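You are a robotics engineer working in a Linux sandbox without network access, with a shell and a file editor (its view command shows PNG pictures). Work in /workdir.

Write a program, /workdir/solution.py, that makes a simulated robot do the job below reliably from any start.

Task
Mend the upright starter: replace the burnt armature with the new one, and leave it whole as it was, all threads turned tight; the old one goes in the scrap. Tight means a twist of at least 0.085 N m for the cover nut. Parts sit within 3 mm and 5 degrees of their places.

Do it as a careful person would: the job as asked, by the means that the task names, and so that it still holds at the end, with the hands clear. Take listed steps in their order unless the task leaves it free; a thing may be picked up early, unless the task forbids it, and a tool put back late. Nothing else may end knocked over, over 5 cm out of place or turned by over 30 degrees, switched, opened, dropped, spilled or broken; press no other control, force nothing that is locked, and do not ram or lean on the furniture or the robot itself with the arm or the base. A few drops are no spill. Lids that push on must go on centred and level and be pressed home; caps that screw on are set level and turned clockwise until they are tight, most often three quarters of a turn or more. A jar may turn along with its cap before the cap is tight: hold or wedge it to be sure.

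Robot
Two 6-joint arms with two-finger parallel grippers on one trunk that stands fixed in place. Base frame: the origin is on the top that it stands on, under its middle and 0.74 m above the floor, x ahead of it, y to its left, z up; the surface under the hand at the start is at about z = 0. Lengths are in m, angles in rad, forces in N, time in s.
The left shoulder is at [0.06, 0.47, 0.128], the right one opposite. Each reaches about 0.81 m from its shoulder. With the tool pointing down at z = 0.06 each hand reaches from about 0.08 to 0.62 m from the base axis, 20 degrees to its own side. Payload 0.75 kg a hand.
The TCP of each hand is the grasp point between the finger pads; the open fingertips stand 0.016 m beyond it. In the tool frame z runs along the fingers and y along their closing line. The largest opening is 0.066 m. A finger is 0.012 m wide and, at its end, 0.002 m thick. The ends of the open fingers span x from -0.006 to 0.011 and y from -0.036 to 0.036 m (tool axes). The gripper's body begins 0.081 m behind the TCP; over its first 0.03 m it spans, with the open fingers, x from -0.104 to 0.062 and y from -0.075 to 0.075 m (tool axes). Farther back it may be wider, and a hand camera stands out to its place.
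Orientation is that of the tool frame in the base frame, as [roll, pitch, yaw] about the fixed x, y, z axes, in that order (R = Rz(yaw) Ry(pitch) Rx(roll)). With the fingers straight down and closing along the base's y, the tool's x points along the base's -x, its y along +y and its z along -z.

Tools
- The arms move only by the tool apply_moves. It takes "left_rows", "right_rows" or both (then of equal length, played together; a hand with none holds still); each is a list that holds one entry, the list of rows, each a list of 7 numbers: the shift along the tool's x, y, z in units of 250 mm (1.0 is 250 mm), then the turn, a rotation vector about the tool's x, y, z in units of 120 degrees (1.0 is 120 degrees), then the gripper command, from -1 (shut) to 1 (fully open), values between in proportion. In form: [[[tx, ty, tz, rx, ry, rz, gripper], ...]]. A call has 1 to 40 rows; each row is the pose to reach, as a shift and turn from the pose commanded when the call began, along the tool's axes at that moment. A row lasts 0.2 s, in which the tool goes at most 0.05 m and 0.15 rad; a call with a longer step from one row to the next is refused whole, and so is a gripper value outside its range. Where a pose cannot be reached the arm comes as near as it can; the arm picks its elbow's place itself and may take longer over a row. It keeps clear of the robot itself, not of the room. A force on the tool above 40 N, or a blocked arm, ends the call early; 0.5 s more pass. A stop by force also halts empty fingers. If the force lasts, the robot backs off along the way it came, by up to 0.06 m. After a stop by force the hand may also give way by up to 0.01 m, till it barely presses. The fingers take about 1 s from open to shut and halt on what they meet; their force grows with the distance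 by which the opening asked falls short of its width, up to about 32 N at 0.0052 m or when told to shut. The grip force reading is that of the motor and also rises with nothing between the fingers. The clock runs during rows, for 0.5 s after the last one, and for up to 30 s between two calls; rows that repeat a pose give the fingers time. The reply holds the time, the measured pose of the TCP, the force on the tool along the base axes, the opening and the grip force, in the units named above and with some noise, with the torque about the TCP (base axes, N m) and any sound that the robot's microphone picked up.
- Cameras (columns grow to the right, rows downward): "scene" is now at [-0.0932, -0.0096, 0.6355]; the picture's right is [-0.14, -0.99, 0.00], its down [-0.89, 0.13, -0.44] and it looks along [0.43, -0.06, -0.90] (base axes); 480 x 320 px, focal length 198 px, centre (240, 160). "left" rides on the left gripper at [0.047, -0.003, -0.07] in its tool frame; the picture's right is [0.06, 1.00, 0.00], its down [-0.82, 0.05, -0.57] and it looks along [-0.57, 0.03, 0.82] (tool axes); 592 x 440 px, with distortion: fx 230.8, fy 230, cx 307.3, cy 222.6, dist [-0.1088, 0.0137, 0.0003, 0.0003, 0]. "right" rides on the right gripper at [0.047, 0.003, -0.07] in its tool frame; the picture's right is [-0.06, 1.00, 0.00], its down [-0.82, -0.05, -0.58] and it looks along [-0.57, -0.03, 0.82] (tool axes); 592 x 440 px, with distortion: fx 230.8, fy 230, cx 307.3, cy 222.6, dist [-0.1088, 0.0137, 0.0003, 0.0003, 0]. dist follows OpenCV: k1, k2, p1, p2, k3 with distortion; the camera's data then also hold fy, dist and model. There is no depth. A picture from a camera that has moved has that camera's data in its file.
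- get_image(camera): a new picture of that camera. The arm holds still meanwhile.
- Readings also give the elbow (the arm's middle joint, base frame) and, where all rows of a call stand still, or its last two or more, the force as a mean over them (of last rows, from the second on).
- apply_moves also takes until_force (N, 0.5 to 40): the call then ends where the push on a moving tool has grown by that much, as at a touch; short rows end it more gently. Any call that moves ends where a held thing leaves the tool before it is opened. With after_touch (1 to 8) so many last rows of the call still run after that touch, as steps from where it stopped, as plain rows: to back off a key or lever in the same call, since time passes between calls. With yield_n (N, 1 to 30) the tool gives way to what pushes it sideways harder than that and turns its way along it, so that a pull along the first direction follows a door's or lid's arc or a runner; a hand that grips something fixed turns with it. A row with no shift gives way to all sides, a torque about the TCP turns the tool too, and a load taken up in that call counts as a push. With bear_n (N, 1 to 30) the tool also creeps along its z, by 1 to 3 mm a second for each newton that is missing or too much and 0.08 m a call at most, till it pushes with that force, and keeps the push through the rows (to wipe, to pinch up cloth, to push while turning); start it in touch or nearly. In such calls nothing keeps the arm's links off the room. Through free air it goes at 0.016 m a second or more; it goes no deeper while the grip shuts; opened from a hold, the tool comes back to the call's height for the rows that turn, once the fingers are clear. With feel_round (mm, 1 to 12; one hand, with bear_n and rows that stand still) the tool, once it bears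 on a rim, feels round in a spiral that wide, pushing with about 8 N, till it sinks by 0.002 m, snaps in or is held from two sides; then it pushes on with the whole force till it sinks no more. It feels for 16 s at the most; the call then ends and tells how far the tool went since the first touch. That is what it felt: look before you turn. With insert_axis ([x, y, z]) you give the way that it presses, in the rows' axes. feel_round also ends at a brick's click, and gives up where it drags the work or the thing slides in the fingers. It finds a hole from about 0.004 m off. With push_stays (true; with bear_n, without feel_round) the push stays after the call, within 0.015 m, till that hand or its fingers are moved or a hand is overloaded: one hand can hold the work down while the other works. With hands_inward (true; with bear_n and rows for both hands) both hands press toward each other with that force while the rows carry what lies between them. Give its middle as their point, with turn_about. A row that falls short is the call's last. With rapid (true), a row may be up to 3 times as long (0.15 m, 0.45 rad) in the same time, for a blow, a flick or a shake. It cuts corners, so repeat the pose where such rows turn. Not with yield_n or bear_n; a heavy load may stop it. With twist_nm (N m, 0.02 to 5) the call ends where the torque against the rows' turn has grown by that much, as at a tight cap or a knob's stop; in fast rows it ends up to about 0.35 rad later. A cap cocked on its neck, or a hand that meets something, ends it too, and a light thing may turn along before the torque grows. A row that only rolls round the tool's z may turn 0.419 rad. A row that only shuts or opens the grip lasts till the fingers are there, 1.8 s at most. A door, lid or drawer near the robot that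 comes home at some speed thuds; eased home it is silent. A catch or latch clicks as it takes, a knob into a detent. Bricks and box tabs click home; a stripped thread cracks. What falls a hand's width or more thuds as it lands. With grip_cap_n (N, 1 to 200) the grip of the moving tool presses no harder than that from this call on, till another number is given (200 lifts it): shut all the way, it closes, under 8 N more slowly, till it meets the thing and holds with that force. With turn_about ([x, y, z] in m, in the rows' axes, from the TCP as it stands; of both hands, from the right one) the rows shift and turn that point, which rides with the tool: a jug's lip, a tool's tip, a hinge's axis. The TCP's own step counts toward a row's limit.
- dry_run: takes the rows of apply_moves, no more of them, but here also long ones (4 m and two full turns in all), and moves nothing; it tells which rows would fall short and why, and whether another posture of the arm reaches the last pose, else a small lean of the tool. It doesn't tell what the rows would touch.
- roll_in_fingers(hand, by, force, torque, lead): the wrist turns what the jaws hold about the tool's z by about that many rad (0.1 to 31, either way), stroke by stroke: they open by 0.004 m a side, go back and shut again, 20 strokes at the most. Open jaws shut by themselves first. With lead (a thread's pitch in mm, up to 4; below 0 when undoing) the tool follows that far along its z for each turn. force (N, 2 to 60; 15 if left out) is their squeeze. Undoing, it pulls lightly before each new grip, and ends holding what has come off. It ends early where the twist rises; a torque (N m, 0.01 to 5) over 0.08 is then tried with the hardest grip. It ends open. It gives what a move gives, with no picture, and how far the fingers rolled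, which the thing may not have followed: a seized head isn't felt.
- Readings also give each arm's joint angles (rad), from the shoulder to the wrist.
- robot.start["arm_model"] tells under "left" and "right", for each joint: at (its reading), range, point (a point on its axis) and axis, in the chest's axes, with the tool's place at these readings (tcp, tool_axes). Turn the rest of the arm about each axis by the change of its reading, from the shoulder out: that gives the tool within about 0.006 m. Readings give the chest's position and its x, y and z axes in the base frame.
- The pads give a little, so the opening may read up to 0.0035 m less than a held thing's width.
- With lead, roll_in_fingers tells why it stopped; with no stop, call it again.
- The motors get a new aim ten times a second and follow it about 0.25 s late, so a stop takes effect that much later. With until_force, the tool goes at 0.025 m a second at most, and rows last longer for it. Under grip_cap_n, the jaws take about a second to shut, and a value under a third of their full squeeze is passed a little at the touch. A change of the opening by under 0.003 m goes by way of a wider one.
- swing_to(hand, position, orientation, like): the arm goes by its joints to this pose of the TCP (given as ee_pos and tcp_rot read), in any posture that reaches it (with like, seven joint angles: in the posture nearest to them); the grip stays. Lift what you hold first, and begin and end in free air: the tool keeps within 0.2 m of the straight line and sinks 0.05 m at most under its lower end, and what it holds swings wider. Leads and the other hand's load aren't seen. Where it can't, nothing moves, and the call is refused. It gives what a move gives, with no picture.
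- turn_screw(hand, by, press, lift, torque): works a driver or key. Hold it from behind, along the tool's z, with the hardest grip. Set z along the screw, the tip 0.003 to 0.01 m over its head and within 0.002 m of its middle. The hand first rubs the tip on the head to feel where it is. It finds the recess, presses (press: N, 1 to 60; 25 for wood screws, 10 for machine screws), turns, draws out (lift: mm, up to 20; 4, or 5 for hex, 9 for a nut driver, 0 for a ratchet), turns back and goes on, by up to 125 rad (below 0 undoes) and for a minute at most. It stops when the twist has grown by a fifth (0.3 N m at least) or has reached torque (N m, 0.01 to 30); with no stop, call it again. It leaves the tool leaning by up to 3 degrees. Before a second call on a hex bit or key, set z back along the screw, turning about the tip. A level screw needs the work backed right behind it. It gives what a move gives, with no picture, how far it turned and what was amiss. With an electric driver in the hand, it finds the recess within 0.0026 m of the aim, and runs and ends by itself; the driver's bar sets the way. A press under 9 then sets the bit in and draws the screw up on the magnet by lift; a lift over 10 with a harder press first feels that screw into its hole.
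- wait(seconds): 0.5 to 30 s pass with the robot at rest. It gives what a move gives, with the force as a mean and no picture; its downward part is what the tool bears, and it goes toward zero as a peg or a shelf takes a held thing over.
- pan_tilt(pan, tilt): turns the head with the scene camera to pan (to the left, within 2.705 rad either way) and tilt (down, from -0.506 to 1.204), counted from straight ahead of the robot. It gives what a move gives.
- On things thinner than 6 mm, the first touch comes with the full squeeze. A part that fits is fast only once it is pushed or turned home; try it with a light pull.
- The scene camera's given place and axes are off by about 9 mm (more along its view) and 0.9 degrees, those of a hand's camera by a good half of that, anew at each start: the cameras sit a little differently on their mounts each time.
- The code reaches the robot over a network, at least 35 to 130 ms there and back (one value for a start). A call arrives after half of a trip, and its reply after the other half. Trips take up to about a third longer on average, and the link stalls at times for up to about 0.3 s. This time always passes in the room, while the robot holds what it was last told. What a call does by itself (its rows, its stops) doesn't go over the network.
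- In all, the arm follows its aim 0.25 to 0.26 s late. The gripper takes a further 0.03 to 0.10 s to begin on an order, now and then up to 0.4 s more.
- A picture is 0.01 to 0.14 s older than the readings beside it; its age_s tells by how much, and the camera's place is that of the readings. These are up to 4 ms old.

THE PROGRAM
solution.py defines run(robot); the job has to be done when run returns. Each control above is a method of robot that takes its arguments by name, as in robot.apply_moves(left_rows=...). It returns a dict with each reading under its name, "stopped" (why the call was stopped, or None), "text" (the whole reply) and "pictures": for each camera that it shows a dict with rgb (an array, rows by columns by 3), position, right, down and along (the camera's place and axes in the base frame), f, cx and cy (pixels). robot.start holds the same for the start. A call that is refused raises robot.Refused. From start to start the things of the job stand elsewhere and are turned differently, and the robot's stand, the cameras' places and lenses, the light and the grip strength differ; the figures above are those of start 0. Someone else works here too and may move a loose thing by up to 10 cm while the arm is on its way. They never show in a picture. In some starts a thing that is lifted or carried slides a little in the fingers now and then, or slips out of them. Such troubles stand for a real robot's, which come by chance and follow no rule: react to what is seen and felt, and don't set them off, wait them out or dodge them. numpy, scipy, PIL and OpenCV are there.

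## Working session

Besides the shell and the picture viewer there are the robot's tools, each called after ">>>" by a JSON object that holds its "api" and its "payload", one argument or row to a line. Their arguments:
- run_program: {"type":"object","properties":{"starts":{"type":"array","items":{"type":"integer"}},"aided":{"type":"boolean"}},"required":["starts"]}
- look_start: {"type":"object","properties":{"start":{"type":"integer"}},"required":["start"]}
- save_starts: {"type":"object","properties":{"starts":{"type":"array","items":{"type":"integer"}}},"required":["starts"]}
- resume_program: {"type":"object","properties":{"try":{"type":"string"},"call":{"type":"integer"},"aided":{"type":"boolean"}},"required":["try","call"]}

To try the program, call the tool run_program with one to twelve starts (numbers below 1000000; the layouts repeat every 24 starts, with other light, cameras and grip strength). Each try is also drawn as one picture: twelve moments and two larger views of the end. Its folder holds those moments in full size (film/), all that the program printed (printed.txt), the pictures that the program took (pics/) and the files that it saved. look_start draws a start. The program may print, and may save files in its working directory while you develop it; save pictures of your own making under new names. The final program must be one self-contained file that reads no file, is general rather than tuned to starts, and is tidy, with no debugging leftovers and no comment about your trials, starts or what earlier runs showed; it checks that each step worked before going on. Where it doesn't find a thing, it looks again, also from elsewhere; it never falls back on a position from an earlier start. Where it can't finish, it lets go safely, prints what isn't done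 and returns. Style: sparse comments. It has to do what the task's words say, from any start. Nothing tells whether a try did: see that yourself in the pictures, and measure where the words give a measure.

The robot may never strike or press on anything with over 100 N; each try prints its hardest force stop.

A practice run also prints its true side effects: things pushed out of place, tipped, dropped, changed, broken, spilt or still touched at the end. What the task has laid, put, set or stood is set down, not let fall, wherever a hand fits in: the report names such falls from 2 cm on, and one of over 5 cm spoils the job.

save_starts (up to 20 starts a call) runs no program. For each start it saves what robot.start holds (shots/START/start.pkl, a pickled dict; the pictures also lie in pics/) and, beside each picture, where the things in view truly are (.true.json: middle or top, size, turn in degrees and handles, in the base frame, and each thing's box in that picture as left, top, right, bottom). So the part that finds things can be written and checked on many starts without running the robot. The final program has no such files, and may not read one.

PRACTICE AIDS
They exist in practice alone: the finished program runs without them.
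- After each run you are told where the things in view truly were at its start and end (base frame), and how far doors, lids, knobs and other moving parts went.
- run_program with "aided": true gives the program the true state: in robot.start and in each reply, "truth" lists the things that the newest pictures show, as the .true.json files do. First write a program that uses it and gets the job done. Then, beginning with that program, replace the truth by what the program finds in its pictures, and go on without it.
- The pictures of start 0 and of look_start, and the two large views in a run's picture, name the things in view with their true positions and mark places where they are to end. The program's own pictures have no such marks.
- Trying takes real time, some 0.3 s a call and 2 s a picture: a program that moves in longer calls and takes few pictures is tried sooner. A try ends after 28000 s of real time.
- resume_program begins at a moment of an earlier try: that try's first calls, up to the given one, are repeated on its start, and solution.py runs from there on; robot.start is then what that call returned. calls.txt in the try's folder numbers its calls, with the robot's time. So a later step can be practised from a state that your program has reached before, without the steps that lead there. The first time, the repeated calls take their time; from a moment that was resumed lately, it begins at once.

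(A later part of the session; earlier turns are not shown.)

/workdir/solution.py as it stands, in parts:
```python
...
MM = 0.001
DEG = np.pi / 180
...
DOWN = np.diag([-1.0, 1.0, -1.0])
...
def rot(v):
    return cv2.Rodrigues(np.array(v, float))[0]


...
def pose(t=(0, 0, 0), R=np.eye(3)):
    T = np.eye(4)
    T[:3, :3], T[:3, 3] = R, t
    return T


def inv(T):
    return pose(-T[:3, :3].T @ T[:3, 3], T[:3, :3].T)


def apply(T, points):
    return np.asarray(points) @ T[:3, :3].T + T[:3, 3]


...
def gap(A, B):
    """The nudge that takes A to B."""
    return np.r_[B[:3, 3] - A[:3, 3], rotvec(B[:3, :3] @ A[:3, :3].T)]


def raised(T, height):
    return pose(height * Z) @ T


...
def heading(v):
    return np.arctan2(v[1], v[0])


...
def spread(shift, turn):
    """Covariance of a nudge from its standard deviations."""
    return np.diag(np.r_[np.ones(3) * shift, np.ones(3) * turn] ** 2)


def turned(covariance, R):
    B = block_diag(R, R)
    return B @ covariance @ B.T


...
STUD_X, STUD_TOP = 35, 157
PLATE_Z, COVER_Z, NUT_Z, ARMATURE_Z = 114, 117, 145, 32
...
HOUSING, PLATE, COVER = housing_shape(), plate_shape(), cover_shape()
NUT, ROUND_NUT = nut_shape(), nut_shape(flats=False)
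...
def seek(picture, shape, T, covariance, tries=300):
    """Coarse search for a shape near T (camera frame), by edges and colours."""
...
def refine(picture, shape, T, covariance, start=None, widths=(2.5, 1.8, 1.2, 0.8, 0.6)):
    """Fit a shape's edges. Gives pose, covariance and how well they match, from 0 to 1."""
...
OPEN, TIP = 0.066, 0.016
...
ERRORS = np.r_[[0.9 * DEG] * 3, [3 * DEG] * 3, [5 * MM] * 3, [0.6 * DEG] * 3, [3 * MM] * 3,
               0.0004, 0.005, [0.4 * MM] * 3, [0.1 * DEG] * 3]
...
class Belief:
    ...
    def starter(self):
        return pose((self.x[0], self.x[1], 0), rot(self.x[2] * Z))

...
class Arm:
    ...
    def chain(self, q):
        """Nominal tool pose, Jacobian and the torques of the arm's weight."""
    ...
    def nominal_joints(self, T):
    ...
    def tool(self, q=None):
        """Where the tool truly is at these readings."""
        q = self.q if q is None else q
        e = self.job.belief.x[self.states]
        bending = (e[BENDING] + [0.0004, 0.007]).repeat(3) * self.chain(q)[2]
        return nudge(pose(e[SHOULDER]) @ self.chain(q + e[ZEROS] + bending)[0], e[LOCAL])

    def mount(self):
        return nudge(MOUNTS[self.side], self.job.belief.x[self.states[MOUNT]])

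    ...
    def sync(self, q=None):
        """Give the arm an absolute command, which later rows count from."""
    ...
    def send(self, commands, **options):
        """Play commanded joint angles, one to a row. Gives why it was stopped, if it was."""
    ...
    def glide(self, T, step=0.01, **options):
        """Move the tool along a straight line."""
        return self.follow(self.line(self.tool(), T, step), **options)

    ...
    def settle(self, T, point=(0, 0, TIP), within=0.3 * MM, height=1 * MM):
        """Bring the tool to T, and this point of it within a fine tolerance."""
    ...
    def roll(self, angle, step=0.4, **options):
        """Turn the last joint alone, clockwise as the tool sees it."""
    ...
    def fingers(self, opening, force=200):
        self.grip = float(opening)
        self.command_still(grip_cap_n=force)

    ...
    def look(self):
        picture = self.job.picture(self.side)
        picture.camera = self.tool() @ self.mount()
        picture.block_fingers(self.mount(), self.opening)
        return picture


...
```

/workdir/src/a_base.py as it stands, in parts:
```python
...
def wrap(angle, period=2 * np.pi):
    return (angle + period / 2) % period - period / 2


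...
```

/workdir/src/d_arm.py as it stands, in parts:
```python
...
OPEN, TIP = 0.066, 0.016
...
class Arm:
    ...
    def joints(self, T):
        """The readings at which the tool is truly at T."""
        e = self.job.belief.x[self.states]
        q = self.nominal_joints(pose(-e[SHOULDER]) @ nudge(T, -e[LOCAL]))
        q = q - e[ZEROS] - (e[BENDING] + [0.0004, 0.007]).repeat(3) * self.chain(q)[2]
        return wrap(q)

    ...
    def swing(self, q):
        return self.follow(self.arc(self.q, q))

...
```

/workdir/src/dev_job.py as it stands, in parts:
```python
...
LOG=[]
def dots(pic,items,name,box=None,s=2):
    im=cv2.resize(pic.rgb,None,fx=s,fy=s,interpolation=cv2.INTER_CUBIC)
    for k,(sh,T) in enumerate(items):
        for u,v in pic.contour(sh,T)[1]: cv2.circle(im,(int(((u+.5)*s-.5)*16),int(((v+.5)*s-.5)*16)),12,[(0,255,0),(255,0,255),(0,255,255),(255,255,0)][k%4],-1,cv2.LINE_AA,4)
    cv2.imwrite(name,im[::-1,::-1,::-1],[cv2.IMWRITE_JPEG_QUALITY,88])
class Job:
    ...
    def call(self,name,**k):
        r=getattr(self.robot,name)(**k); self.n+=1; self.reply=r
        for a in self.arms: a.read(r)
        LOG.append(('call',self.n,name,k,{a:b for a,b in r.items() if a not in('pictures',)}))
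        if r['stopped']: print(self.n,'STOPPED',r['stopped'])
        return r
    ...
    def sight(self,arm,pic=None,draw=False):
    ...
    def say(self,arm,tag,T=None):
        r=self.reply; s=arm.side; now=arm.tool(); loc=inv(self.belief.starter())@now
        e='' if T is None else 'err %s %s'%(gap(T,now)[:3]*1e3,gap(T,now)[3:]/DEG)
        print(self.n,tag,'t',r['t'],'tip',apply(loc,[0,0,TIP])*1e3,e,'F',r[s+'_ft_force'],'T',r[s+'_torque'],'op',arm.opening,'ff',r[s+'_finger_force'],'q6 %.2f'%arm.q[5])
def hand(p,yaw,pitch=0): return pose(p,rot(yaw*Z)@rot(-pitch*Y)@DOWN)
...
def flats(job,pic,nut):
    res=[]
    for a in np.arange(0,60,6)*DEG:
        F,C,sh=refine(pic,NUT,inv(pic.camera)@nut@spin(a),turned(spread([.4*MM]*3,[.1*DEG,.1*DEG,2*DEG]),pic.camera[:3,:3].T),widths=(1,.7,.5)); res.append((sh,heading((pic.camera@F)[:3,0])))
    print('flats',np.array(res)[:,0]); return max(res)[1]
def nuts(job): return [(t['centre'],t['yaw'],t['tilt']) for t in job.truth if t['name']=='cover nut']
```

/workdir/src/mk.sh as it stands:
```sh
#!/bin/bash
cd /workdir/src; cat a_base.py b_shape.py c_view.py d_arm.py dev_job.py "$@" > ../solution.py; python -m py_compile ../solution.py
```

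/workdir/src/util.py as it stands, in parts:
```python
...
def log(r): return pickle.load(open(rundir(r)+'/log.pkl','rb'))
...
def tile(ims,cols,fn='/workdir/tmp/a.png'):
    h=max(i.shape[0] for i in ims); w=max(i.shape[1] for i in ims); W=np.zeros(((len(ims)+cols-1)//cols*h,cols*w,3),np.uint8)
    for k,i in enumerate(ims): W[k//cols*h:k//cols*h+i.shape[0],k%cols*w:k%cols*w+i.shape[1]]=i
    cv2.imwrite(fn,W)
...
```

```bash
cd /workdir/runs/007_start0; sed -n 9,32p printed.txt | cut -c1-190; grep -E "pulled|shut" printed.txt | cut -c1-160 | awk '{print $1,$2,$6,$7,$8}' | tr '\n' ';'; grep '^\[(' printed.txt | cut -c1-40 | uniq; cd /workdir; python - <<'E'
import sys; sys.path.insert(0,'src')
from util import *
np.set_printoptions(precision=1,suppress=True,linewidth=200)
for e in log('007'):
    if e[0]=='move' and 128<e[1]<156: print(e[1],'want',(e[4]-e[3])*1e3,'short',(e[4]-e[8])*1e3,'c',e[10][:,0]*1e3,'b',e[10][:,1]*1e3)
E
```

```text
29 sight l share 0.78 m 2.5 [-0.6  -0.42 -0.29] [ 0.05  0.01 -0.07]
flats [0.63 0.63 0.7  0.72 0.82 0.85 0.83 0.74 0.69 0.62]
38 settled t 71.4 tip [-33.8    0.21 147.63] err [ 0.64 -1.03 -0.37] [-0.02 -0.03  0.03] F [0.6, -2.4, 0.2] T [-0.06, -0.08, 0.04] op 0.0241 ff 0.1 q6 -2.62
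39 shut t 72.6 tip [-34.41   0.78 147.91] err [ 0.93 -0.28 -0.09] [ 0.09 -0.05  0.06] F [1.0, -2.0, 0.3] T [0.11, 0.02, 0.03] op 0.0099 ff 32.1 q6 -2.62
40 r t 73.6 tip [-34.48   0.91 148.03] err [ 1.02 -0.17  0.03] [ 0.1  -0.09  9.34] F [0.9, -2.7, 0.3] T [-0.03, -0.06, -0.17] op 0.0099 ff 32.3 q6 -2.46
41 r t 74.6 tip [-34.56   1.06 147.98] err [ 1.12 -0.06 -0.02] [ 0.13 -0.13 19.37] F [1.9, -1.1, -0.1] T [-0.07, -0.11, -0.14] op 0.0099 ff 31.6 q6 -2.28
42 r t 75.6 tip [-34.63   1.24 147.97] err [ 1.27  0.08 -0.03] [ 0.13 -0.12 29.54] F [0.3, 0.2, 0.6] T [-0.18, 0.02, -0.14] op 0.0099 ff 31.8 q6 -2.10
43 rolled t 78.8 tip [-34.34  -0.11 148.2 ] err [ 0.19 -0.65  0.2 ] [ -0.11   0.15 -60.31] F [1.0, -2.9, 0.8] T [0.15, 0.06, -0.09] op 0.0099 ff 32.4 q6 2.61
[([0.196, 0.155, 0.152], -130.0, 0), ([0.221, 0.09, 0.152], -69.0, 0)]
45 pulled t 80.2 tip [-34.36  -0.21 148.48] err [-0.1  -0.02  0.29] [ 0.03  0.   -0.07] F [0.9, -1.0, -14.0] T [-0.34, -0.08, 0.01] op 0.0099 ff 32.4 q6 2.61
[([0.196, 0.155, 0.152], -130.0, 0), ([0.221, 0.09, 0.152], -69.0, 0)]
54 settled t 93.6 tip [-34.91   0.09 147.71] err [ 0.11 -0.04 -0.29] [-0.02 -0.    0.07] F [0.0, 0.5, -1.1] T [-0.09, -0.05, -0.01] op 0.0241 ff 0.0 q6 -2.62
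55 shut t 94.8 tip [-35.15   0.51 147.53] err [ 0.41  0.31 -0.47] [ 0.07 -0.02  0.09] F [-0.2, -0.5, -0.1] T [0.02, -0.05, -0.01] op 0.0099 ff 32.4 q6 -2.62
56 rolled t 98.4 tip [-35.29   0.23 148.24] err [0.13 0.36 0.24] [ -0.09   0.08 -60.3 ] F [-0.6, 0.5, 0.6] T [-0.01, -0.04, -0.11] op 0.0099 ff 32.1 q6 2.61
[([0.196, 0.155, 0.153], 170.0, 0), ([0.221, 0.09, 0.152], -69.0, 0)]
58 pulled t 99.8 tip [-35.3    0.31 148.29] err [0.06 0.04 0.05] [ 0.02 -0.05 -0.01] F [-0.7, 3.0, -15.5] T [-0.38, -0.03, 0.02] op 0.0099 ff 31.9 q6 2.61
[([0.196, 0.155, 0.153], 170.0, 0), ([0.221, 0.09, 0.152], -69.0, 0)]
71 settled t 118.8 tip [-34.72   0.01 148.93] err [ 0.14 -0.21 -0.07] [-0.17  0.08  0.01] F [1.0, -2.4, 0.3] T [-0.08, -0.03, 0.09] op 0.0241 ff 0.0 q6 -2.62
72 shut t 120.2 tip [-34.85   0.49 148.9 ] err [ 0.51  0.07 -0.1 ] [-0.1  -0.01  0.  ] F [1.7, -2.0, -1.0] T [0.02, -0.02, -0.02] op 0.0099 ff 32.1 q6 -2.62
73 rolled t 123.8 tip [-34.83   0.58 149.42] err [0.63 0.09 0.42] [ -0.16   0.05 -60.69] F [-0.3, 0.5, 1.0] T [-0.08, 0.02, -0.14] op 0.0099 ff 32.0 q6 2.60
[([0.196, 0.155, 0.154], 110.0, 0), ([0.221, 0.09, 0.152], -69.0, 0)]
75 pulled t 125.2 tip [-34.84   0.25 149.47] err [-0.31 -0.12  0.05] [ 0.   -0.01 -0.  ] F [-0.2, 0.4, -12.2] T [-0.3, -0.06, -0.02] op 0.0099 ff 31.6 q6 2.60
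[([0.196, 0.156, 0.154], 110.0, 0), ([0.221, 0.09, 0.152], -69.0, 0)]
88 settled t 144.2 tip [-34.73   0.42 150.47] err [ 0.38 -0.13  0.47] [ 0.12 -0.42 -0.08] F [-0.1, 0.6, -0.9] T [-0.06, -0.07, -0.01] op 0.0241 ff 0.2 q6 -2.61
39 shut [-34.41 0.78 147.91];45 pulled [-34.36 -0.21 148.48];55 shut [-35.15 0.51 147.53];58 pulled [-35.3 0.31 148.29];72 shut [-34.85 0.49 148.9;75 pulled [-34.84 0.25 149.47];89 shut [-34.75 0.49 150.47];92 pulled [-34.84 0.24 150.96];105 shut [-35.3 0.2 149.65];108 pulled [-35.41 0.51 150.5;122 shut [-34.2 0.87 151.37];125 pulled [-34.04 -0.2 152.04];139 shut [-34.91 0.61 152.24];142 pulled [-35.02 0.3 153.09];155 shut [-35.49 0.4 152.65];158 pulled [-35.28 0.92 156.54];159 pulled tip [-35.09 0.85;[([0.196, 0.155, 0.152], -130.0, 0), ([0
[([0.196, 0.155, 0.153], 170.0, 0), ([0.
[([0.196, 0.155, 0.154], 110.0, 0), ([0.
[([0.196, 0.156, 0.154], 110.0, 0), ([0.
[([0.196, 0.156, 0.154], 50.0, 0), ([0.2
[([0.196, 0.156, 0.155], -10.0, 0), ([0.
[([0.196, 0.156, 0.156], -71.0, 0), ([0.
[([0.196, 0.155, 0.156], -130.0, 0), ([0
[([0.196, 0.156, 0.156], -130.0, 0), ([0
[([0.196, 0.156, 0.157], 171.0, 0), ([0.
[([0.196, 0.155, 0.175], 171.0, 0), ([0.
130 want [ 1.5  0.   0.5 -2.3  0.9 16.3] short [-0.2  0.1 -1.6  1.2 -0.4  4.5] c [ -0.7 -13.3 -12.3   1.4   4.2  -1.4] b [5.6 7.9 7.4 1.1 1.9 4.8]
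131 want [ 0.   0.   0.   0.9 -2.6  4.7] short [ 0.1 -0.2 -0.1  0.6 -3.2 -0.3] c [ -0.7 -13.3 -12.9   1.8   4.1   0. ] b [5.5 7.9 7.1 0.9 1.9 5.2]
132 want [ 0.   0.   0.   0.8 -3.3  0. ] short [ 0.1 -0.1  1.2 -2.5  0.3 -0.4] c [ -0.7 -13.3 -12.9   2.    2.8  -0. ] b [5.5 7.9 7.1 1.  2.4 5.1]
133 want [ 0.   0.   0.  -2.3  1.8 -0.9] short [-0.3  0.   0.1 -2.3  1.7  6.9] c [ -0.7 -13.3 -12.9   1.1   2.9  -0. ] b [5.5 7.9 7.1 0.8 2.3 5.1]
134 want [ 0.   0.   0.  -2.8  1.8  7.3] short [ 0.4  0.1  0.1 -2.9  1.7  6.6] c [ -0.7 -13.3 -12.9   0.2   3.6   2.8] b [5.5 7.9 7.1 1.1 2.6 3.9]
135 want [ 0.   0.   0.  -2.3  1.8  6. ] short [-0.3 -0.3  0.   4.9 -5.5 -5.6] c [ -0.7 -13.3 -12.9  -0.8   4.2   5.1] b [5.5 7.9 7.1 1.4 2.7 4.7]
136 want [ 0.   0.   0.   4.5 -5.5 -5.4] short [ 0.3 -0.1  0.4  0.8 -3.2 -5.8] c [ -0.7 -13.3 -12.9   1.    2.2   3.1] b [5.5 7.9 7.1 1.  2.3 4.2]
137 want [ 0.   0.   0.   1.3 -2.7 -6.1] short [-0.1  0.2  0.1 -2.6  0.6  1.9] c [ -0.7 -13.3 -12.9   1.3   0.9   0.8] b [5.5 7.9 7.1 1.2 2.9 5.1]
138 want [ 0.   0.   0.  -2.8  0.8  2. ] short [ 0.3  0.2  0.2 -2.8  0.1  0.7] c [ -0.7 -13.3 -12.9   0.3   1.1   1.5] b [5.5 7.9 7.1 0.9 2.8 4.9]
142 want [ 0.  -2.  -7.9  0.  10.1  0. ] short [-0.2 -2.5 -6.4  0.4  7.7 -0.1] c [ -0.7 -13.3 -12.9  -0.8   1.2   1.8] b [5.5 7.9 7.1 1.3 2.8 5. ]
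143 want [0. 0. 0. 0. 0. 0.] short [ 0.1 -1.1  0.4  0.   0.2  0.1] c [ -0.7 -13.3 -12.9  -0.8   1.2   1.8] b [5.5 7.9 7.1 1.3 2.8 5. ]
147 want [  0.5   0.    3.3   3.8  -2.4 -11. ] short [ 0.4 -0.   1.3  3.9  4.3 -0.4] c [ -0.7 -13.3 -12.9  -0.8   1.2   1.8] b [5.5 7.9 7.1 1.3 2.8 5. ]
148 want [ 0.   0.   0.   4.7  5.8 -0.9] short [-0.1  0.3 -0.1 -1.1  4.  -1.3] c [ -0.6 -13.3 -12.4   0.7   2.8   1.6] b [5.6 7.9 7.2 1.8 2.3 5.1]
149 want [ 0.   0.   0.  -1.3  3.9 -1.1] short [ 0.2  0.2  0.1  0.  -5.1  3.6] c [ -0.6 -13.3 -12.4   0.2   4.3   1.1] b [5.6 7.9 7.2 1.7 2.8 5.2]
150 want [ 0.   0.   0.   0.  -5.   3.2] short [ 0.8 -0.1  0.1 -2.7 -1.1  3.5] c [ -0.6 -13.3 -12.4   0.2   2.4   2.5] b [5.6 7.9 7.2 1.7 2.3 5. ]
151 want [ 0.   0.   0.  -1.2 -1.   2.5] short [-0.3 -0.  -0.1  4.8 -0.6 -2.8] c [ -0.6 -13.3 -12.4   0.2   2.    3.9] b [5.6 7.9 7.2 1.7 2.5 5.6]
152 want [ 0.   0.   0.   4.3 -0.7 -2.4] short [ 0.4  0.3  0.7  0.7  2.5 -2.7] c [ -0.6 -13.3 -12.4   2.    1.8   2.9] b [5.6 7.9 7.2 1.2 2.6 5.3]
153 want [ 0.   0.   0.   1.4  3.4 -3.2] short [-0.1 -0.2 -0.3 -4.8 -1.5  6.4] c [ -0.6 -13.3 -12.4   2.2   2.7   1.9] b [5.6 7.9 7.2 1.3 2.4 5.7]
154 want [ 0.   0.   0.  -5.1 -1.8  6.4] short [ 0.1  0.1 -0.1  0.3 -0.5  0.8] c [ -0.6 -13.3 -12.4   0.4   2.1   4.2] b [5.6 7.9 7.2 0.8 2.1 5. ]
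```

```bash
cd /workdir/src; cat >> dev_job.py <<'E'
import base64,zlib
def snapshot(job):
    return dict(n=job.n,x=job.belief.x.copy(),P=job.belief.P.copy(),arms=[(a.friction.copy(),a.doubt.copy(),a.grip,a.command.copy()) for a in job.arms],on=list(job.on))
def restore(robot,text):
    s=pickle.loads(zlib.decompress(base64.b64decode(text))); job=Job(robot); job.n=s['n']; job.belief.x,job.belief.P=s['x'],s['P']
    for a,v in zip(job.arms,s['arms']): a.friction,a.doubt,a.grip,a.command=v
    job.on={k:ON[k] for k in s['on']}; job.extra=s.get('extra'); return job
def mark(job,name,extra=None):
    s=snapshot(job); s['extra']=extra; LOG.append(('mark',job.n,name,s)); print(job.n,'MARK',name)
ON={'plate':(PLATE,pose(PLATE_Z*MM*Z)),'cover':(COVER,pose(COVER_Z*MM*Z)),-1:(ROUND_NUT,pose(np.array([-STUD_X,0,NUT_Z])*MM)),1:(ROUND_NUT,pose(np.array([STUD_X,0,NUT_Z])*MM))}
def inhand(job,A,pic,shape,H,cov,wide=False,draw=True):
    M=inv(A.mount()); S=turned(cov,M[:3,:3]); T=M@H
    F,C,sh=refine(pic,shape,T,S,seek(pic,shape,T,S) if wide else None); N=A.mount()@F; d=gap(H,N); print(job.n,'inhand %.2f'%sh,d[:3]*1e3,d[3:]/DEG)
    if draw: dots(pic,[(shape,F)],'h%03d.jpg'%job.n,s=3)
    return N
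E
cat > st.py <<'E'
from util import *
import base64,zlib
r,name=sys.argv[1:3]; s=[e for e in log(r) if e[0]=='mark' and e[2]==name][-1][3]
open('/workdir/src/state.py','w').write('STATE="%s"\n'%base64.b64encode(zlib.compress(pickle.dumps(s))).decode()); print('call',s['n'])
E
python - <<'E'
from util import *
from solution import ERRORS
import base64,zlib
L=log('007'); p=[e for e in L if e[0]=='pic'][-1]; m=[e for e in L if e[0]=='move'][-1]
E=ERRORS*.1; E[17:]=ERRORS[17:]
s=dict(n=160,x=p[5],P=np.diag(np.r_[1e-4,1e-4,1e-3,E,ERRORS]**2),arms=[(m[10],np.tile(np.diag([2e-3,1e-3])**2,(6,1,1)),g,np.eye(4)) for g in (0.,.066)],on=['plate','cover',1])
open('state.py','w').write('STATE="%s"\n'%base64.b64encode(zlib.compress(pickle.dumps(s))).decode())
E
cat > e3.py <<'E'
def main(robot):
    job=restore(robot,STATE); A=job.arms[0]; A.sync(); k=-1
    pic=job.sight(A,draw=True)
    H=inhand(job,A,pic,NUT,pose((0,0,TIP+.003),DOWN),spread([.8*MM,.3*MM,1*MM],[1*DEG,3*DEG,1*DEG]))
    S=job.belief.starter(); top=apply(S,np.array([k*STUD_X,0,STUD_TOP])*MM); az=heading(top-A.shoulder)
    def at(d,z,yaw): return pose(top+np.r_[d,z]*MM,rot(yaw*Z))@inv(H)
    def tell(tag): print(job.n,tag,'nut',(apply(A.tool()@H,[0,0,0])-top)*1e3,'F',A.force,'T',job.reply['left_torque'],'op',A.opening,'ff',job.reply['left_finger_force'])
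    yaw=az+2.6
    for d in ([0,0],[.8,0],[0,.8],[-1.4,0],[0,-1.4],[2,0],[0,2]):
        A.glide(at(d,3,yaw),step=.004); A.settle(at(d,3,yaw),within=.5*MM); tell('above %s'%d)
        A.glide(at(d,-3,yaw),step=.001,free=False,relax=False); tell('   down')
        A.glide(raised(A.tool(),.008),step=.003,free=False)
    pic=job.sight(A); H=inhand(job,A,pic,NUT,H,spread([.5*MM,.3*MM,.5*MM],[1*DEG,3*DEG,1*DEG])); d=[0,0]
    A.glide(at(d,3,yaw),step=.004); A.settle(at(d,3,yaw),within=.5*MM); tell('above')
    A.glide(at(d,-9,yaw),step=.001,free=False,relax=False); tell('   down'); A.look(); print(nuts(job))
    lag=lambda:gap(A.chain(A.q)[0],A.command)[5]*1e3
    for i in range(10):
        if i: A.fingers(0)
        q=A.q[5]; st=A.roll(5*np.pi/3,twist_nm=.08); tell('rolled %.2f lag %.1f'%(q-A.q[5],lag()))
        if st: break
        A.fingers(.022); A.roll(-5*np.pi/3); A.send([A.nominal_joints(raised(A.command,-.0006))])
        if i%3==0: A.look(); print(nuts(job))
    print(job.reply['text'][-200:]); A.look(); print(nuts(job))
    for i in range(16):
        A.roll(4*DEG); tell('more q6 %.1f lag %.1f'%(A.q[5]/DEG,lag()))
        if 'sound' in job.reply['text']: print(job.reply['text'][-200:])
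        if i%4==3: A.look(); print(nuts(job))
E
./mk.sh state.py e3.py; tail -2 ../runs/007_start0/calls.txt
```

```text
159 252.2 s apply_moves
160 252.3 s get_image
```

>>> {"api": "resume_program", "payload": {
  "try": "007_start0",
  "call": 160,
  "aided": true
}}

```text
start 0: the program ran to its end; ended at 454 s after 121 calls; force stops 0; side effects: st cap is still touched; st nut0 is still touched; picture: runs/008_start0/film.png
truly, at the start (base frame, m): starter housing middle [0.208, 0.123, 0.079], turned -69.0 degrees; starter can middle [0.208, 0.123, 0.086], turned -69.0 degrees; new armature middle [0.35, 0.058, 0.018], turned 170.0 degrees; brush plate middle [0.208, 0.123, 0.118], turned -69.0 degrees; starter end cover middle [0.208, 0.123, 0.134], turned -69.0 degrees; cover nut middle [0.196, 0.155, 0.152], turned -69.0 degrees; cover nut middle [0.221, 0.09, 0.152], turned -69.0 degrees; scrap top [0.275, -0.336, 0.004], turned -81.0 degrees; armature block middle [0.193, -0.132, 0.02], turned -69.0 degrees; starter leaflet middle [0.48, 0.024, 0.133], turned -89.0 degrees; pressure plate middle [0.363, 0.435, 0.032], turned -80.0 degrees; steel plate middle [0.223, 0.435, 0.021], turned -94.0 degrees; scrap tray middle [0.275, -0.336, 0.018], turned -81.0 degrees; ribbed plate rest middle [0.293, 0.505, 0.01], turned -90.0 degrees
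truly, at the end (base frame, m): starter housing middle [0.208, 0.123, 0.079], turned -69.0 degrees; starter can middle [0.208, 0.123, 0.086], turned -69.0 degrees; new armature middle [0.35, 0.058, 0.018], turned 170.0 degrees; brush plate middle [0.209, 0.123, 0.118], turned -69.0 degrees; starter end cover middle [0.209, 0.123, 0.134], turned -70.0 degrees; cover nut middle [0.196, 0.156, 0.152], turned 135.0 degrees; cover nut middle [0.221, 0.09, 0.152], turned -70.0 degrees; scrap top [0.275, -0.336, 0.004], turned -81.0 degrees; steel plate middle [0.223, 0.435, 0.021], turned -94.0 degrees; starter leaflet middle [0.48, 0.024, 0.133], turned -89.0 degrees; armature block middle [0.193, -0.132, 0.02], turned -69.0 degrees; pressure plate middle [0.363, 0.435, 0.032], turned -80.0 degrees; scrap tray middle [0.275, -0.336, 0.018], turned -81.0 degrees; ribbed plate rest middle [0.293, 0.505, 0.01], turned -90.0 degrees; steel plate middle [0.223, 0.575, 0.021], turned -83.0 degrees
 the commanded pose is now the measured one
260 rolled 1.72 lag -3.6 nut [ -0.12   0.53 -14.59] F [-0.6 -0.9 -2. ] T [-0.01, -0.03, 0.02] op 0.0119 ff 32.1
 0.0, 1.412, -0.002, 1.899, 0.0]
right_elbow: [0.032, -0.473, 0.433]
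chest position: [-0.0, 0.0, 0.1279]
chest axes: [[1.0, 0.0, 0.0], [0.0, 1.0, 0.0], [0.0, 0.0, 1.0]]
head pan, tilt: [-0.143, 1.119]
[([0.196, 0.156, 0.152], 139.0, 0), ([0.221, 0.09, 0.152], -70.0, 0)]
262 more q6 47.1 lag -12.2 nut [ -0.18   0.69 -14.36] F [ 0.8 -1.   0.6] T [0.02, -0.02, 0.24] op 0.0119 ff 32.3
263 more q6 43.3 lag -15.3 nut [ -0.21   0.76 -14.4 ] F [ 0.1 -0.6  0.1] T [-0.08, 0.06, 0.33] op 0.0119 ff 31.9
264 more q6 39.2 lag -15.1 nut [ -0.62   1.05 -14.43] F [-1.6 -0.8 -0.7] T [-0.04, -0.03, 0.37] op 0.0122 ff 32.1
265 more q6 35.2 lag -15.2 nut [ -0.96   1.16 -14.39] F [-1.6  0.5 -0.8] T [-0.04, -0.01, 0.31] op 0.0125 ff 31.9
[([0.196, 0.156, 0.152], 135.0, 0), ([0.221, 0.09, 0.152], -70.0, 0)]
267 more q6 31.0 lag -11.9 nut [ -1.17   1.54 -14.35] F [-0.8  1.  -0.5] T [-0.07, 0.03, 0.29] op 0.0125 ff 31.6
268 more q6 26.8 lag -7.8 nut [ -1.44   2.16 -14.36] F [-3.3  4.1 -2.4] T [-0.1, -0.03, 0.28] op 0.0125 ff 31.9
269 more q6 22.6 lag -4.4 nut [ -2.25   3.05 -14.39] F [-1.8  1.1  4.1] T [-0.04, -0.13, 0.11] op 0.0119 ff 31.6
270 more q6 18.9 lag -8.7 nut [ -2.38   3.84 -14.46] F [-2.3  5.1  0.9] T [-0.07, 0.0, 0.14] op 0.0113 ff 32.5
[([0.196, 0.156, 0.152], 136.0, 0), ([0.221, 0.09, 0.152], -70.0, 0)]
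272 more q6 15.2 lag -12.7 nut [ -2.59   4.32 -14.54] F [-3.9  6.9  0. ] T [-0.07, 0.03, 0.21] op 0.011 ff 31.3
273 more q6 11.1 lag -10.2 nut [ -2.82   4.65 -14.43] F [-2.7  3.8  6.3] T [0.19, 0.08, 0.24] op 0.0107 ff 32.0
274 more q6 6.9 lag -6.2 nut [ -2.53   5.33 -14.45] F [-1.5  2.7  4.9] T [0.05, 0.16, 0.21] op 0.0104 ff 31.7
275 more q6 3.1 lag -9.7 nut [ -2.39   6.08 -14.41] F [-2.3  8.   4.3] T [0.08, 0.18, 0.09] op 0.0096 ff 32.1
[([0.196, 0.156, 0.152], 136.0, 0), ([0.221, 0.09, 0.152], -70.0, 0)]
277 more q6 -1.1 lag -7.8 nut [ -2.05   6.65 -14.26] F [-1.1  4.2  4.8] T [0.46, 0.06, 0.17] op 0.009 ff 31.4
278 more q6 -4.7 lag -15.8 nut [ -1.79   7.03 -14.44] F [-2.5  5.6  3.5] T [0.42, -0.04, 0.35] op 0.009 ff 31.6
279 more q6 -8.9 lag -13.4 nut [ -1.64   7.15 -14.47] F [-2.6  6.3  4. ] T [0.42, -0.08, 0.4] op 0.009 ff 31.8
280 more q6 -13.2 lag -9.9 nut [ -1.18   7.5  -14.31] F [-2.9  5.2  4.6] T [0.36, -0.09, 0.26] op 0.0087 ff 32.3
[([0.196, 0.156, 0.152], 135.0, 0), ([0.221, 0.09, 0.152], -70.0, 0)]
```

```bash
cd /workdir/runs/008_start0; head -48 printed.txt | cut -c1-230; cd /workdir; python src/util.py 008 4 2.4 227,130,387,310 162 261 266 281
```

```text
162 sight l share 0.65 m 0.6 [-0.16 -0.06  0.34] [-0.01  0.18 -0.13]
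162 inhand 0.86 [0.2  0.12 0.05] [ 0.2  -0.18  0.03]
165 above [0, 0] nut [0.28 0.03 2.75] F [-1.2  1.3 -1.3] T [-0.12, -0.08, -0.01] op 0.0101 ff 31.8
166    down nut [ 0.16 -0.44 -2.79] F [-0.6 -0.6  3.6] T [0.13, 0.01, 0.06] op 0.0101 ff 32.3
175 above [0.8, 0] nut [ 0.88 -0.01  2.89] F [0.1 0.  0.6] T [0.05, 0.12, -0.03] op 0.0099 ff 32.0
176    down nut [ 0.67 -0.51 -3.61] F [1.4 0.2 3.6] T [0.11, 0.01, -0.08] op 0.0099 ff 31.9
183 above [0, 0.8] nut [0.13 0.36 2.22] F [ 0.7 -2.7 -0.2] T [-0.08, -0.09, 0.02] op 0.0099 ff 31.7
184    down nut [ 0.12  0.78 -1.28] F [ 4.1 -7.7  2.1] T [0.05, 0.09, -0.07] op 0.0099 ff 32.0
194 above [-1.4, 0] nut [-2.03  0.7   3.01] F [ 0.1 -0.3 -0.8] T [-0.14, -0.01, 0.02] op 0.0099 ff 31.7
195    down nut [-0.44 -0.2  -3.57] F [ 0.5 -0.7  3.7] T [0.13, 0.01, 0.02] op 0.0099 ff 32.1
205 above [0, -1.4] nut [-0.42 -1.71  2.95] F [ 0.2 -2.4 -0.2] T [0.08, 0.0, -0.01] op 0.0099 ff 32.5
206    down nut [ 0.49 -2.64  0.29] F [ 0.3 -2.8 11.9] T [0.26, 0.12, 0.06] op 0.0099 ff 31.4
210 above [2, 0] nut [ 2.44 -0.17  2.32] F [ 0.   0.8 -1.1] T [-0.1, -0.04, -0.1] op 0.0099 ff 32.3
211    down nut [ 0.57  0.02 -2.49] F [-0.6 -1.6  4.4] T [0.18, 0.05, 0.05] op 0.0099 ff 31.9
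214 above [0, 2] nut [0.03 2.47 2.79] F [-1.8  1.3 -2.1] T [-0.1, -0.07, -0.06] op 0.0099 ff 31.5
215    down nut [-0.03  0.89 -2.17] F [ 1.4 -2.4  4.1] T [0.1, 0.05, 0.07] op 0.0099 ff 32.7
217 sight l share 0.64 m 0.9 [-0.17  0.42 -0.15] [-0.04  0.02 -0.01]
217 inhand 0.83 [-0.15  0.05 -0.05] [ 0.02 -0.74  0.03]
218 above nut [-0.3  -0.14  3.02] F [-0.7 -1.4  0.8] T [0.03, -0.08, 0.04] op 0.0099 ff 32.5
219    down nut [-0.12  0.19 -7.06] F [ 0.2 -1.4 10.8] T [0.24, 0.04, -0.11] op 0.0101 ff 31.8
[([0.196, 0.156, 0.157], 171.0, 0), ([0.221, 0.09, 0.152], -69.0, 0)]
221 rolled 5.22 lag -4.2 nut [ 0.1  -0.13 -7.95] F [-2.6  2.9  2.9] T [0.0, -0.02, 0.12] op 0.0101 ff 32.0
[([0.196, 0.156, 0.156], -128.0, 0), ([0.221, 0.09, 0.152], -69.0, 0)]
227 rolled 5.22 lag -2.7 nut [  0.07  -0.15 -11.71] F [-0.6 -1.5  2.6] T [0.14, 0.1, 0.16] op 0.0119 ff 31.9
232 rolled 5.23 lag -2.4 nut [ -0.32   0.46 -13.11] F [-2.4  1.2 -0.5] T [-0.16, -0.01, 0.14] op 0.0128 ff 32.2
237 rolled 5.23 lag -2.5 nut [  0.41  -0.18 -14.14] F [-1.  -1.4  1. ] T [-0.1, -0.05, 0.14] op 0.0122 ff 31.9
[([0.196, 0.156, 0.154], 73.0, 0), ([0.221, 0.09, 0.152], -69.0, 0)]
243 rolled 5.23 lag -4.5 nut [  0.85  -0.55 -14.47] F [ 1.9 -6.2  2.5] T [0.13, 0.03, 0.2] op 0.0119 ff 31.5
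248 rolled 5.22 lag -10.1 nut [  1.65  -0.91 -14.49] F [-0.6 -2.3 -0.2] T [-0.12, 0.02, 0.17] op 0.0119 ff 32.5
253 rolled 5.23 lag -0.8 nut [  0.54  -0.53 -14.38] F [ 0.6 -2.   3.6] T [0.13, -0.02, 0.14] op 0.0125 ff 31.7
[([0.196, 0.156, 0.152], -135.0, 0), ([0.221, 0.09, 0.152], -70.0, 0)]
259 STOPPED stopped in row 6 (left hand): the torque grew by the amount asked; the commanded pose is now the measured one
260 rolled 1.72 lag -3.6 nut [ -0.12   0.53 -14.59] F [-0.6 -0.9 -2. ] T [-0.01, -0.03, 0.02] op 0.0119 ff 32.1
 0.0, 1.412, -0.002, 1.899, 0.0]
right_elbow: [0.032, -0.473, 0.433]
chest position: [-0.0, 0.0, 0.1279]
chest axes: [[1.0, 0.0, 0.0], [0.0, 1.0, 0.0], [0.0, 0.0, 1.0]]
head pan, tilt: [-0.143, 1.119]
[([0.196, 0.156, 0.152], 139.0, 0), ([0.221, 0.09, 0.152], -70.0, 0)]
262 more q6 47.1 lag -12.2 nut [ -0.18   0.69 -14.36] F [ 0.8 -1.   0.6] T [0.02, -0.02, 0.24] op 0.0119 ff 32.3
263 more q6 43.3 lag -15.3 nut [ -0.21   0.76 -14.4 ] F [ 0.1 -0.6  0.1] T [-0.08, 0.06, 0.33] op 0.0119 ff 31.9
264 more q6 39.2 lag -15.1 nut [ -0.62   1.05 -14.43] F [-1.6 -0.8 -0.7] T [-0.04, -0.03, 0.37] op 0.0122 ff 32.1
265 more q6 35.2 lag -15.2 nut [ -0.96   1.16 -14.39] F [-1.6  0.5 -0.8] T [-0.04, -0.01, 0.31] op 0.0125 ff 31.9
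[([0.196, 0.156, 0.152], 135.0, 0), ([0.221, 0.09, 0.152], -70.0, 0)]
267 more q6 31.0 lag -11.9 nut [ -1.17   1.54 -14.35] F [-0.8  1.  -0.5] T [-0.07, 0.03, 0.29] op 0.0125 ff 31.6
268 more q6 26.8 lag -7.8 nut [ -1.44   2.16 -14.36] F [-3.3  4.1 -2.4] T [-0.1, -0.03, 0.28] op 0.0125 ff 31.9
269 more q6 22.6 lag -4.4 nut [ -2.25   3.05 -14.39] F [-1.8  1.1  4.1] T [-0.04, -0.13, 0.11] op 0.0119 ff 31.6
270 more q6 18.9 lag -8.7 nut [ -2.38   3.84 -14.46] F [-2.3  5.1  0.9] T [-0.07, 0.0, 0.14] op 0.0113 ff 32.5
```

```bash
cd /workdir/src; python - <<'E'
from util import *
ks=set()
for e in log('008'):
    if e[0]=='call': ks|=set(e[4])
print([k for k in ks if not k.startswith(('left_','right_'))])
E
cat >> dev_job.py <<'E'
def transit(A,T,z=.21):
    now=A.tool()
    if now[2,3]<z-.005: A.glide(raised(now,z-now[2,3]),step=.03)
    A.swing(A.joints(raised(T,max(z-T[2,3],0))))
    if T[2,3]<z-.005: A.glide(T,step=.03)
def tr(job,name): return [(t['centre'],t['yaw'],t['tilt'],t['size']) for t in job.truth if name in t['name']]
def stroke(A,angle,rise,**options):
    def row(a,z,g): return [0,0,-z/.25,0,0,a/(120*DEG),2*g/OPEN-1]
    n=int(abs(angle)/.41)+1
    rows=[row(0,0,0)]+[row(angle*(i+1)/n,0,0) for i in range(n)]+[row(angle,0,0),row(angle,0,.021)]+[row(angle*(n-1-i)/n,0,.021) for i in range(n)]+[row(0,rise,.021)]
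    A.job.call('apply_moves',**{A.side+'_rows':[rows]},**options); A.command=A.command@pose(-rise*Z); A.grip=.021
E
cat > e4.py <<'E'
def put(job,A,T,tag,opening):
    transit(A,raised(T,.008),z=T[2,3]+.19); A.glide(raised(T,-.001),step=.003,free=False); job.say(A,tag,T); A.fingers(opening); A.glide(raised(A.tool(),.03)); A.look()
def main(robot):
    job=restore(robot,STATE); A=job.arms[0]; A.sync(); k=1
    H=pose((0,0,TIP+.003),DOWN)
    put(job,A,pose((.36,.29,0),rot(-.5*Z))@inv(H),'nut put',.024); print(nuts(job))
    S=job.belief.starter(); nut=S@pose(np.array([k*STUD_X,0,NUT_Z])*MM); az=heading(nut[:3,3]-A.shoulder)
    T=hand(nut[:3,3]+Z*(.014+.006+TIP),az-2.6); transit(A,T)
    pic=job.sight(A); S=job.belief.starter(); nut=S@pose(np.array([k*STUD_X,0,NUT_Z])*MM)
    yaw=az-2.45+wrap(flats(job,pic,nut)-az+2.45,np.pi/3)
    T=hand(nut[:3,3]+Z*(.003+TIP),yaw); A.glide(T,step=.004); A.settle(T,within=.8*MM); job.say(A,'settled',T)
    for i in range(7): stroke(A,-5*np.pi/3,.00066); job.say(A,'stroke',T)
    A.fingers(0); A.roll(-5*np.pi/3); U=A.tool(); A.glide(raised(U,.004),free=False); job.say(A,'pulled',U); del job.on[1]
    put(job,A,pose((.36,.24,0),rot(-.5*Z))@inv(H),'nut put',.024); print(nuts(job)); A.fingers(OPEN)
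    mark(job,'nuts off')
    S=job.belief.starter(); T=S@hand((0,0,.124+TIP),0); transit(A,raised(T,.035)); job.sight(A,draw=True)
    S=job.belief.starter(); T=S@hand((0,0,.124+TIP),0); A.glide(T); A.settle(T,within=.8*MM); A.fingers(0); job.say(A,'cover gripped',T); A.look()
    U=A.tool(); H=inv(U)@S@pose(COVER_Z*MM*Z); del job.on['cover']
    for z in (.01,.03,.05): A.glide(raised(U,z),step=.004,free=False); job.say(A,'lift',raised(U,z))
    pic=A.look(); print(tr(job,'cover')[:1],tr(job,'brush'),tr(job,'armature')); H=inhand(job,A,pic,COVER,H,spread(1*MM,2*DEG))
    put(job,A,pose((.23,.285,0),rot(-1.2*Z))@inv(H),'cover put',OPEN); print(tr(job,'end cover'))
    mark(job,'cover off')
    for yaw,pitch,z in ((0,0,.17),(1.57,0,.17),(.8,.5,.16),(0,.7,.15)):
        T=S@hand((0,0,z+TIP),yaw,pitch); A.swing(A.joints(raised(T,.01))) if z<.17 or yaw else transit(A,T); job.sight(A,draw=True)
    print(tr(job,'brush'),tr(job,'armature')); mark(job,'looked')
E
./mk.sh state.py e4.py
```

```text
['chest position', 'chest axes', 'stopped', 'head pan, tilt', 'stopped in row 6 (left hand)', 'text', 'truth', 't', "left joints allow a turn about the tool's z of"]
```

>>> {"api": "resume_program", "payload": {
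  "try": "007_start0",
  "call": 160,
  "aided": true
}}

```text
start 0: the program ran to its end; ended at 407 s after 61 calls; force stops 0; side effects: none; picture: runs/009_start0/film.png
truly, at the start (base frame, m): starter housing middle [0.208, 0.123, 0.079], turned -69.0 degrees; starter can middle [0.208, 0.123, 0.086], turned -69.0 degrees; new armature middle [0.35, 0.058, 0.018], turned 170.0 degrees; brush plate middle [0.208, 0.123, 0.118], turned -69.0 degrees; starter end cover middle [0.208, 0.123, 0.134], turned -69.0 degrees; cover nut middle [0.196, 0.155, 0.152], turned -69.0 degrees; cover nut middle [0.221, 0.09, 0.152], turned -69.0 degrees; scrap top [0.275, -0.336, 0.004], turned -81.0 degrees; armature block middle [0.193, -0.132, 0.02], turned -69.0 degrees; starter leaflet middle [0.48, 0.024, 0.133], turned -89.0 degrees; pressure plate middle [0.363, 0.435, 0.032], turned -80.0 degrees; steel plate middle [0.223, 0.435, 0.021], turned -94.0 degrees; scrap tray middle [0.275, -0.336, 0.018], turned -81.0 degrees; ribbed plate rest middle [0.293, 0.505, 0.01], turned -90.0 degrees
truly, at the end (base frame, m): starter housing middle [0.208, 0.123, 0.079], turned -69.0 degrees; starter can middle [0.208, 0.123, 0.086], turned -69.0 degrees; new armature middle [0.35, 0.058, 0.018], turned 170.0 degrees; brush plate middle [0.208, 0.123, 0.118], turned -69.0 degrees; starter end cover middle [0.233, 0.283, 0.017], turned -70.0 degrees; burnt armature middle [0.208, 0.123, 0.085], turned -69.0 degrees; scrap top [0.275, -0.336, 0.004], turned -81.0 degrees; armature block middle [0.193, -0.132, 0.02], turned -69.0 degrees; starter leaflet middle [0.489, 0.019, 0.133], turned -91.0 degrees; steel plate middle [0.223, 0.435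, 0.021], turned -94.0 degrees; scrap tray middle [0.275, -0.336, 0.018], turned -81.0 degrees; pressure plate middle [0.363, 0.435, 0.032], turned -80.0 degrees; ribbed plate rest middle [0.293, 0.505, 0.01], turned -90.0 degrees
.05, 0.09] op 0.0212 ff 0.1 q6 -2.61
181 stroke t 326.3 tip [ 34.75   0.95 152.61] err [0.74 0.55 4.61] [ 0.14 -0.16  0.66] F [-1.0, 1.5, -2.1] T [-0.15, 0.03, 0.09] op 0.0212 ff 0.0 q6 -2.61
182 stroke t 333.3 tip [ 34.75   0.13 153.42] err [-0.    0.27  5.42] [ 0.07 -0.12  0.56] F [0.2, -1.4, 0.2] T [0.04, 0.04, 0.1] op 0.0209 ff 0.1 q6 -2.61
185 pulled t 339.5 tip [ 34.37   0.28 156.17] err [-0.12  0.47  2.25] [0.19 0.05 0.  ] F [0.8, -2.8, -0.3] T [0.09, 0.09, -0.03] op 0.0101 ff 32.0 q6 2.62
189 nut put t 351.2 tip [-47.7  184.88   6.1 ] err [-0.03 -2.32  3.1 ] [-0.44 -0.49 -0.62] F [-1.2, 0.7, 6.1] T [0.1, -0.02, -0.07] op 0.0099 ff 32.1 q6 0.16
[([0.364, 0.286, 0.007], 60.0, 0), ([0.362, 0.234, 0.007], 60.0, 0)]
193 MARK nuts off
197 sight l share 0.64 m 1.1 [ 0.45 -0.05  0.01] [-0.02  0.09 -0.13]
199 cover gripped t 367.2 tip [ -0.11   0.1  124.9 ] err [0.05 0.11 0.9 ] [ 0.08 -0.01  0.14] F [-1.5, 3.1, 0.4] T [-0.15, -0.1, -0.05] op 0.051 ff 31.8 q6 0.01
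201 lift t 369.2 tip [  0.31   0.4  134.17] err [ 0.41 -0.28 -0.73] [ 0.02 -0.1  -0.05] F [0.8, -0.3, -0.5] T [-0.08, 0.06, -0.04] op 0.051 ff 31.9 q6 0.00
202 lift t 371.6 tip [ -1.15  -0.04 152.33] err [-0.51  0.81 -2.58] [ 0.37  0.04 -0.1 ] F [-1.5, 0.9, -3.7] T [-0.09, 0.03, 0.02] op 0.051 ff 32.3 q6 0.00
203 lift t 374.1 tip [  1.01   0.08 172.74] err [ 0.4  -1.09 -2.17] [ 0.2  -0.02 -0.1 ] F [4.4, -8.2, 1.0] T [0.12, -0.04, -0.02] op 0.051 ff 31.6 q6 0.00
[([0.209, 0.122, 0.182], -69.0, 0, [0.084, 0.052, 0.034])] [([0.208, 0.123, 0.118], -69.0, 0, [0.084, 0.052, 0.016])] [([0.35, 0.058, 0.018], 170.0, 90, [0.037, 0.037, 0.114]), ([0.193, -0.132, 0.02], -69.0, 0, [0.124, 0.072, 0.04])]
204 inhand 0.64 [ 0.14  0.06 -0.37] [-0.24  0.07  0.05]
208 cover put t 383.2 tip [-139.71   82.08    8.33] err [ 0.24 -0.57  0.79] [-0.01 -0.12 -0.26] F [-4.8, 0.9, 2.5] T [-0.01, -0.24, 0.07] op 0.051 ff 31.7 q6 -0.36
[([0.233, 0.283, 0.017], -70.0, 0, [0.084, 0.052, 0.034])]
211 MARK cover off
215 sight l share 0.69 m 2.8 [-0.26  0.24 -0.1 ] [-0.1  -0.15  0.15]
217 sight l share 0.66 m 0.8 [-0.48 -0.14  0.14] [-0.03 -0.04 -0.05]
219 sight l share 0.57 m 4.3 [ 0.97 -0.36  0.43] [-0.05 -0.    0.05]
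221 sight l share 0.67 m 8.8 [ 1.49 -0.03 -0.24] [-0.01  0.18  0.03]
[([0.208, 0.123, 0.118], -69.0, 0, [0.084, 0.052, 0.016])] [([0.35, 0.058, 0.018], 170.0, 90, [0.037, 0.037, 0.114]), ([0.208, 0.123, 0.085], -69.0, 0, [0.037, 0.037, 0.114]), ([0.193, -0.132, 0.02], -69.0, 0, [0.124, 0.072, 0.04])]
221 MARK looked
```

```bash
cd /workdir; python src/util.py 009 4 1.6 177,60,437,350 204 215 217 219 221 200 211 193 ; head -12 runs/009_start0/printed.txt | cut -c1-200
```

```text
165 nut put t 264.7 tip [-95.25 205.58   4.92] err [ 1.4  -0.56  1.92] [-0.16 -0.37  0.02] F [-2.4, 0.7, 2.5] T [-0.06, -0.19, 0.04] op 0.0099 ff 32.3 q6 0.05
[([0.364, 0.286, 0.007], 60.0, 0)]
173 sight l share 0.67 m 0.3 [-0.3   0.06 -0.04] [-0.07 -0.06 -0.03]
flats [0.68 0.69 0.75 0.8  0.86 0.91 0.87 0.78 0.73 0.66]
175 settled t 284.2 tip [ 35.42  -0.24 148.5 ] err [-0.1  -0.49  0.5 ] [ 0.05 -0.11 -0.04] F [1.1, -0.1, 0.4] T [-0.12, -0.04, -0.08] op 0.0241 ff 0.0 q6 -2.62
176 stroke t 291.2 tip [ 35.94   0.31 149.22] err [ 0.57 -0.74  1.22] [-0.06 -0.26  0.65] F [1.6, -3.4, 1.4] T [0.01, -0.01, 0.07] op 0.0209 ff 0.1 q6 -2.60
177 stroke t 298.2 tip [ 35.36   0.21 149.75] err [ 0.31 -0.26  1.75] [ 0.03 -0.07  0.41] F [-1.0, 0.8, -1.3] T [-0.07, 0.04, 0.13] op 0.0212 ff 0.0 q6 -2.61
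178 stroke t 305.2 tip [ 35.61   0.24 150.6 ] err [ 0.39 -0.48  2.6 ] [ 0.01 -0.2   0.55] F [1.3, -2.1, 1.5] T [0.07, 0.13, 0.14] op 0.0209 ff 0.0 q6 -2.61
179 stroke t 312.2 tip [ 34.83  -0.2  151.33] err [-0.28  0.05  3.33] [ 0.1 -0.1  0.4] F [-0.3, 0.7, -2.1] T [-0.1, -0.11, 0.08] op 0.0209 ff 0.0 q6 -2.61
180 stroke t 319.3 tip [ 34.81   0.56 152.05] err [0.42 0.36 4.05] [ 0.1  -0.11  0.59] F [0.7, -1.9, 0.4] T [0.04, 0.05, 0.09] op 0.0212 ff 0.1 q6 -2.61
181 stroke t 326.3 tip [ 34.75   0.95 152.61] err [0.74 0.55 4.61] [ 0.14 -0.16  0.66] F [-1.0, 1.5, -2.1] T [-0.15, 0.03, 0.09] op 0.0212 ff 0.0 q6 -2.61
182 stroke t 333.3 tip [ 34.75   0.13 153.42] err [-0.    0.27  5.42] [ 0.07 -0.12  0.56] F [0.2, -1.4, 0.2] T [0.04, 0.04, 0.1] op 0.0209 ff 0.1 q6 -2.61Traceback (most recent call last):
  File "/workdir/src/util.py", line 21, in <module>
    f,e=P[int(n)]; im=cv2.imread(f)
        ~^^^^^^^^
KeyError: 193
```

View /workdir/tmp/a.png

```text
The path /workdir/tmp/a.png does not exist. Please provide a valid path.
```

```bash
cd /workdir; python src/util.py 009 3 1.8 167,60,447,370 204 215 217 219 221 211 && ls tmp/a.png
```

```text
tmp/a.png
```

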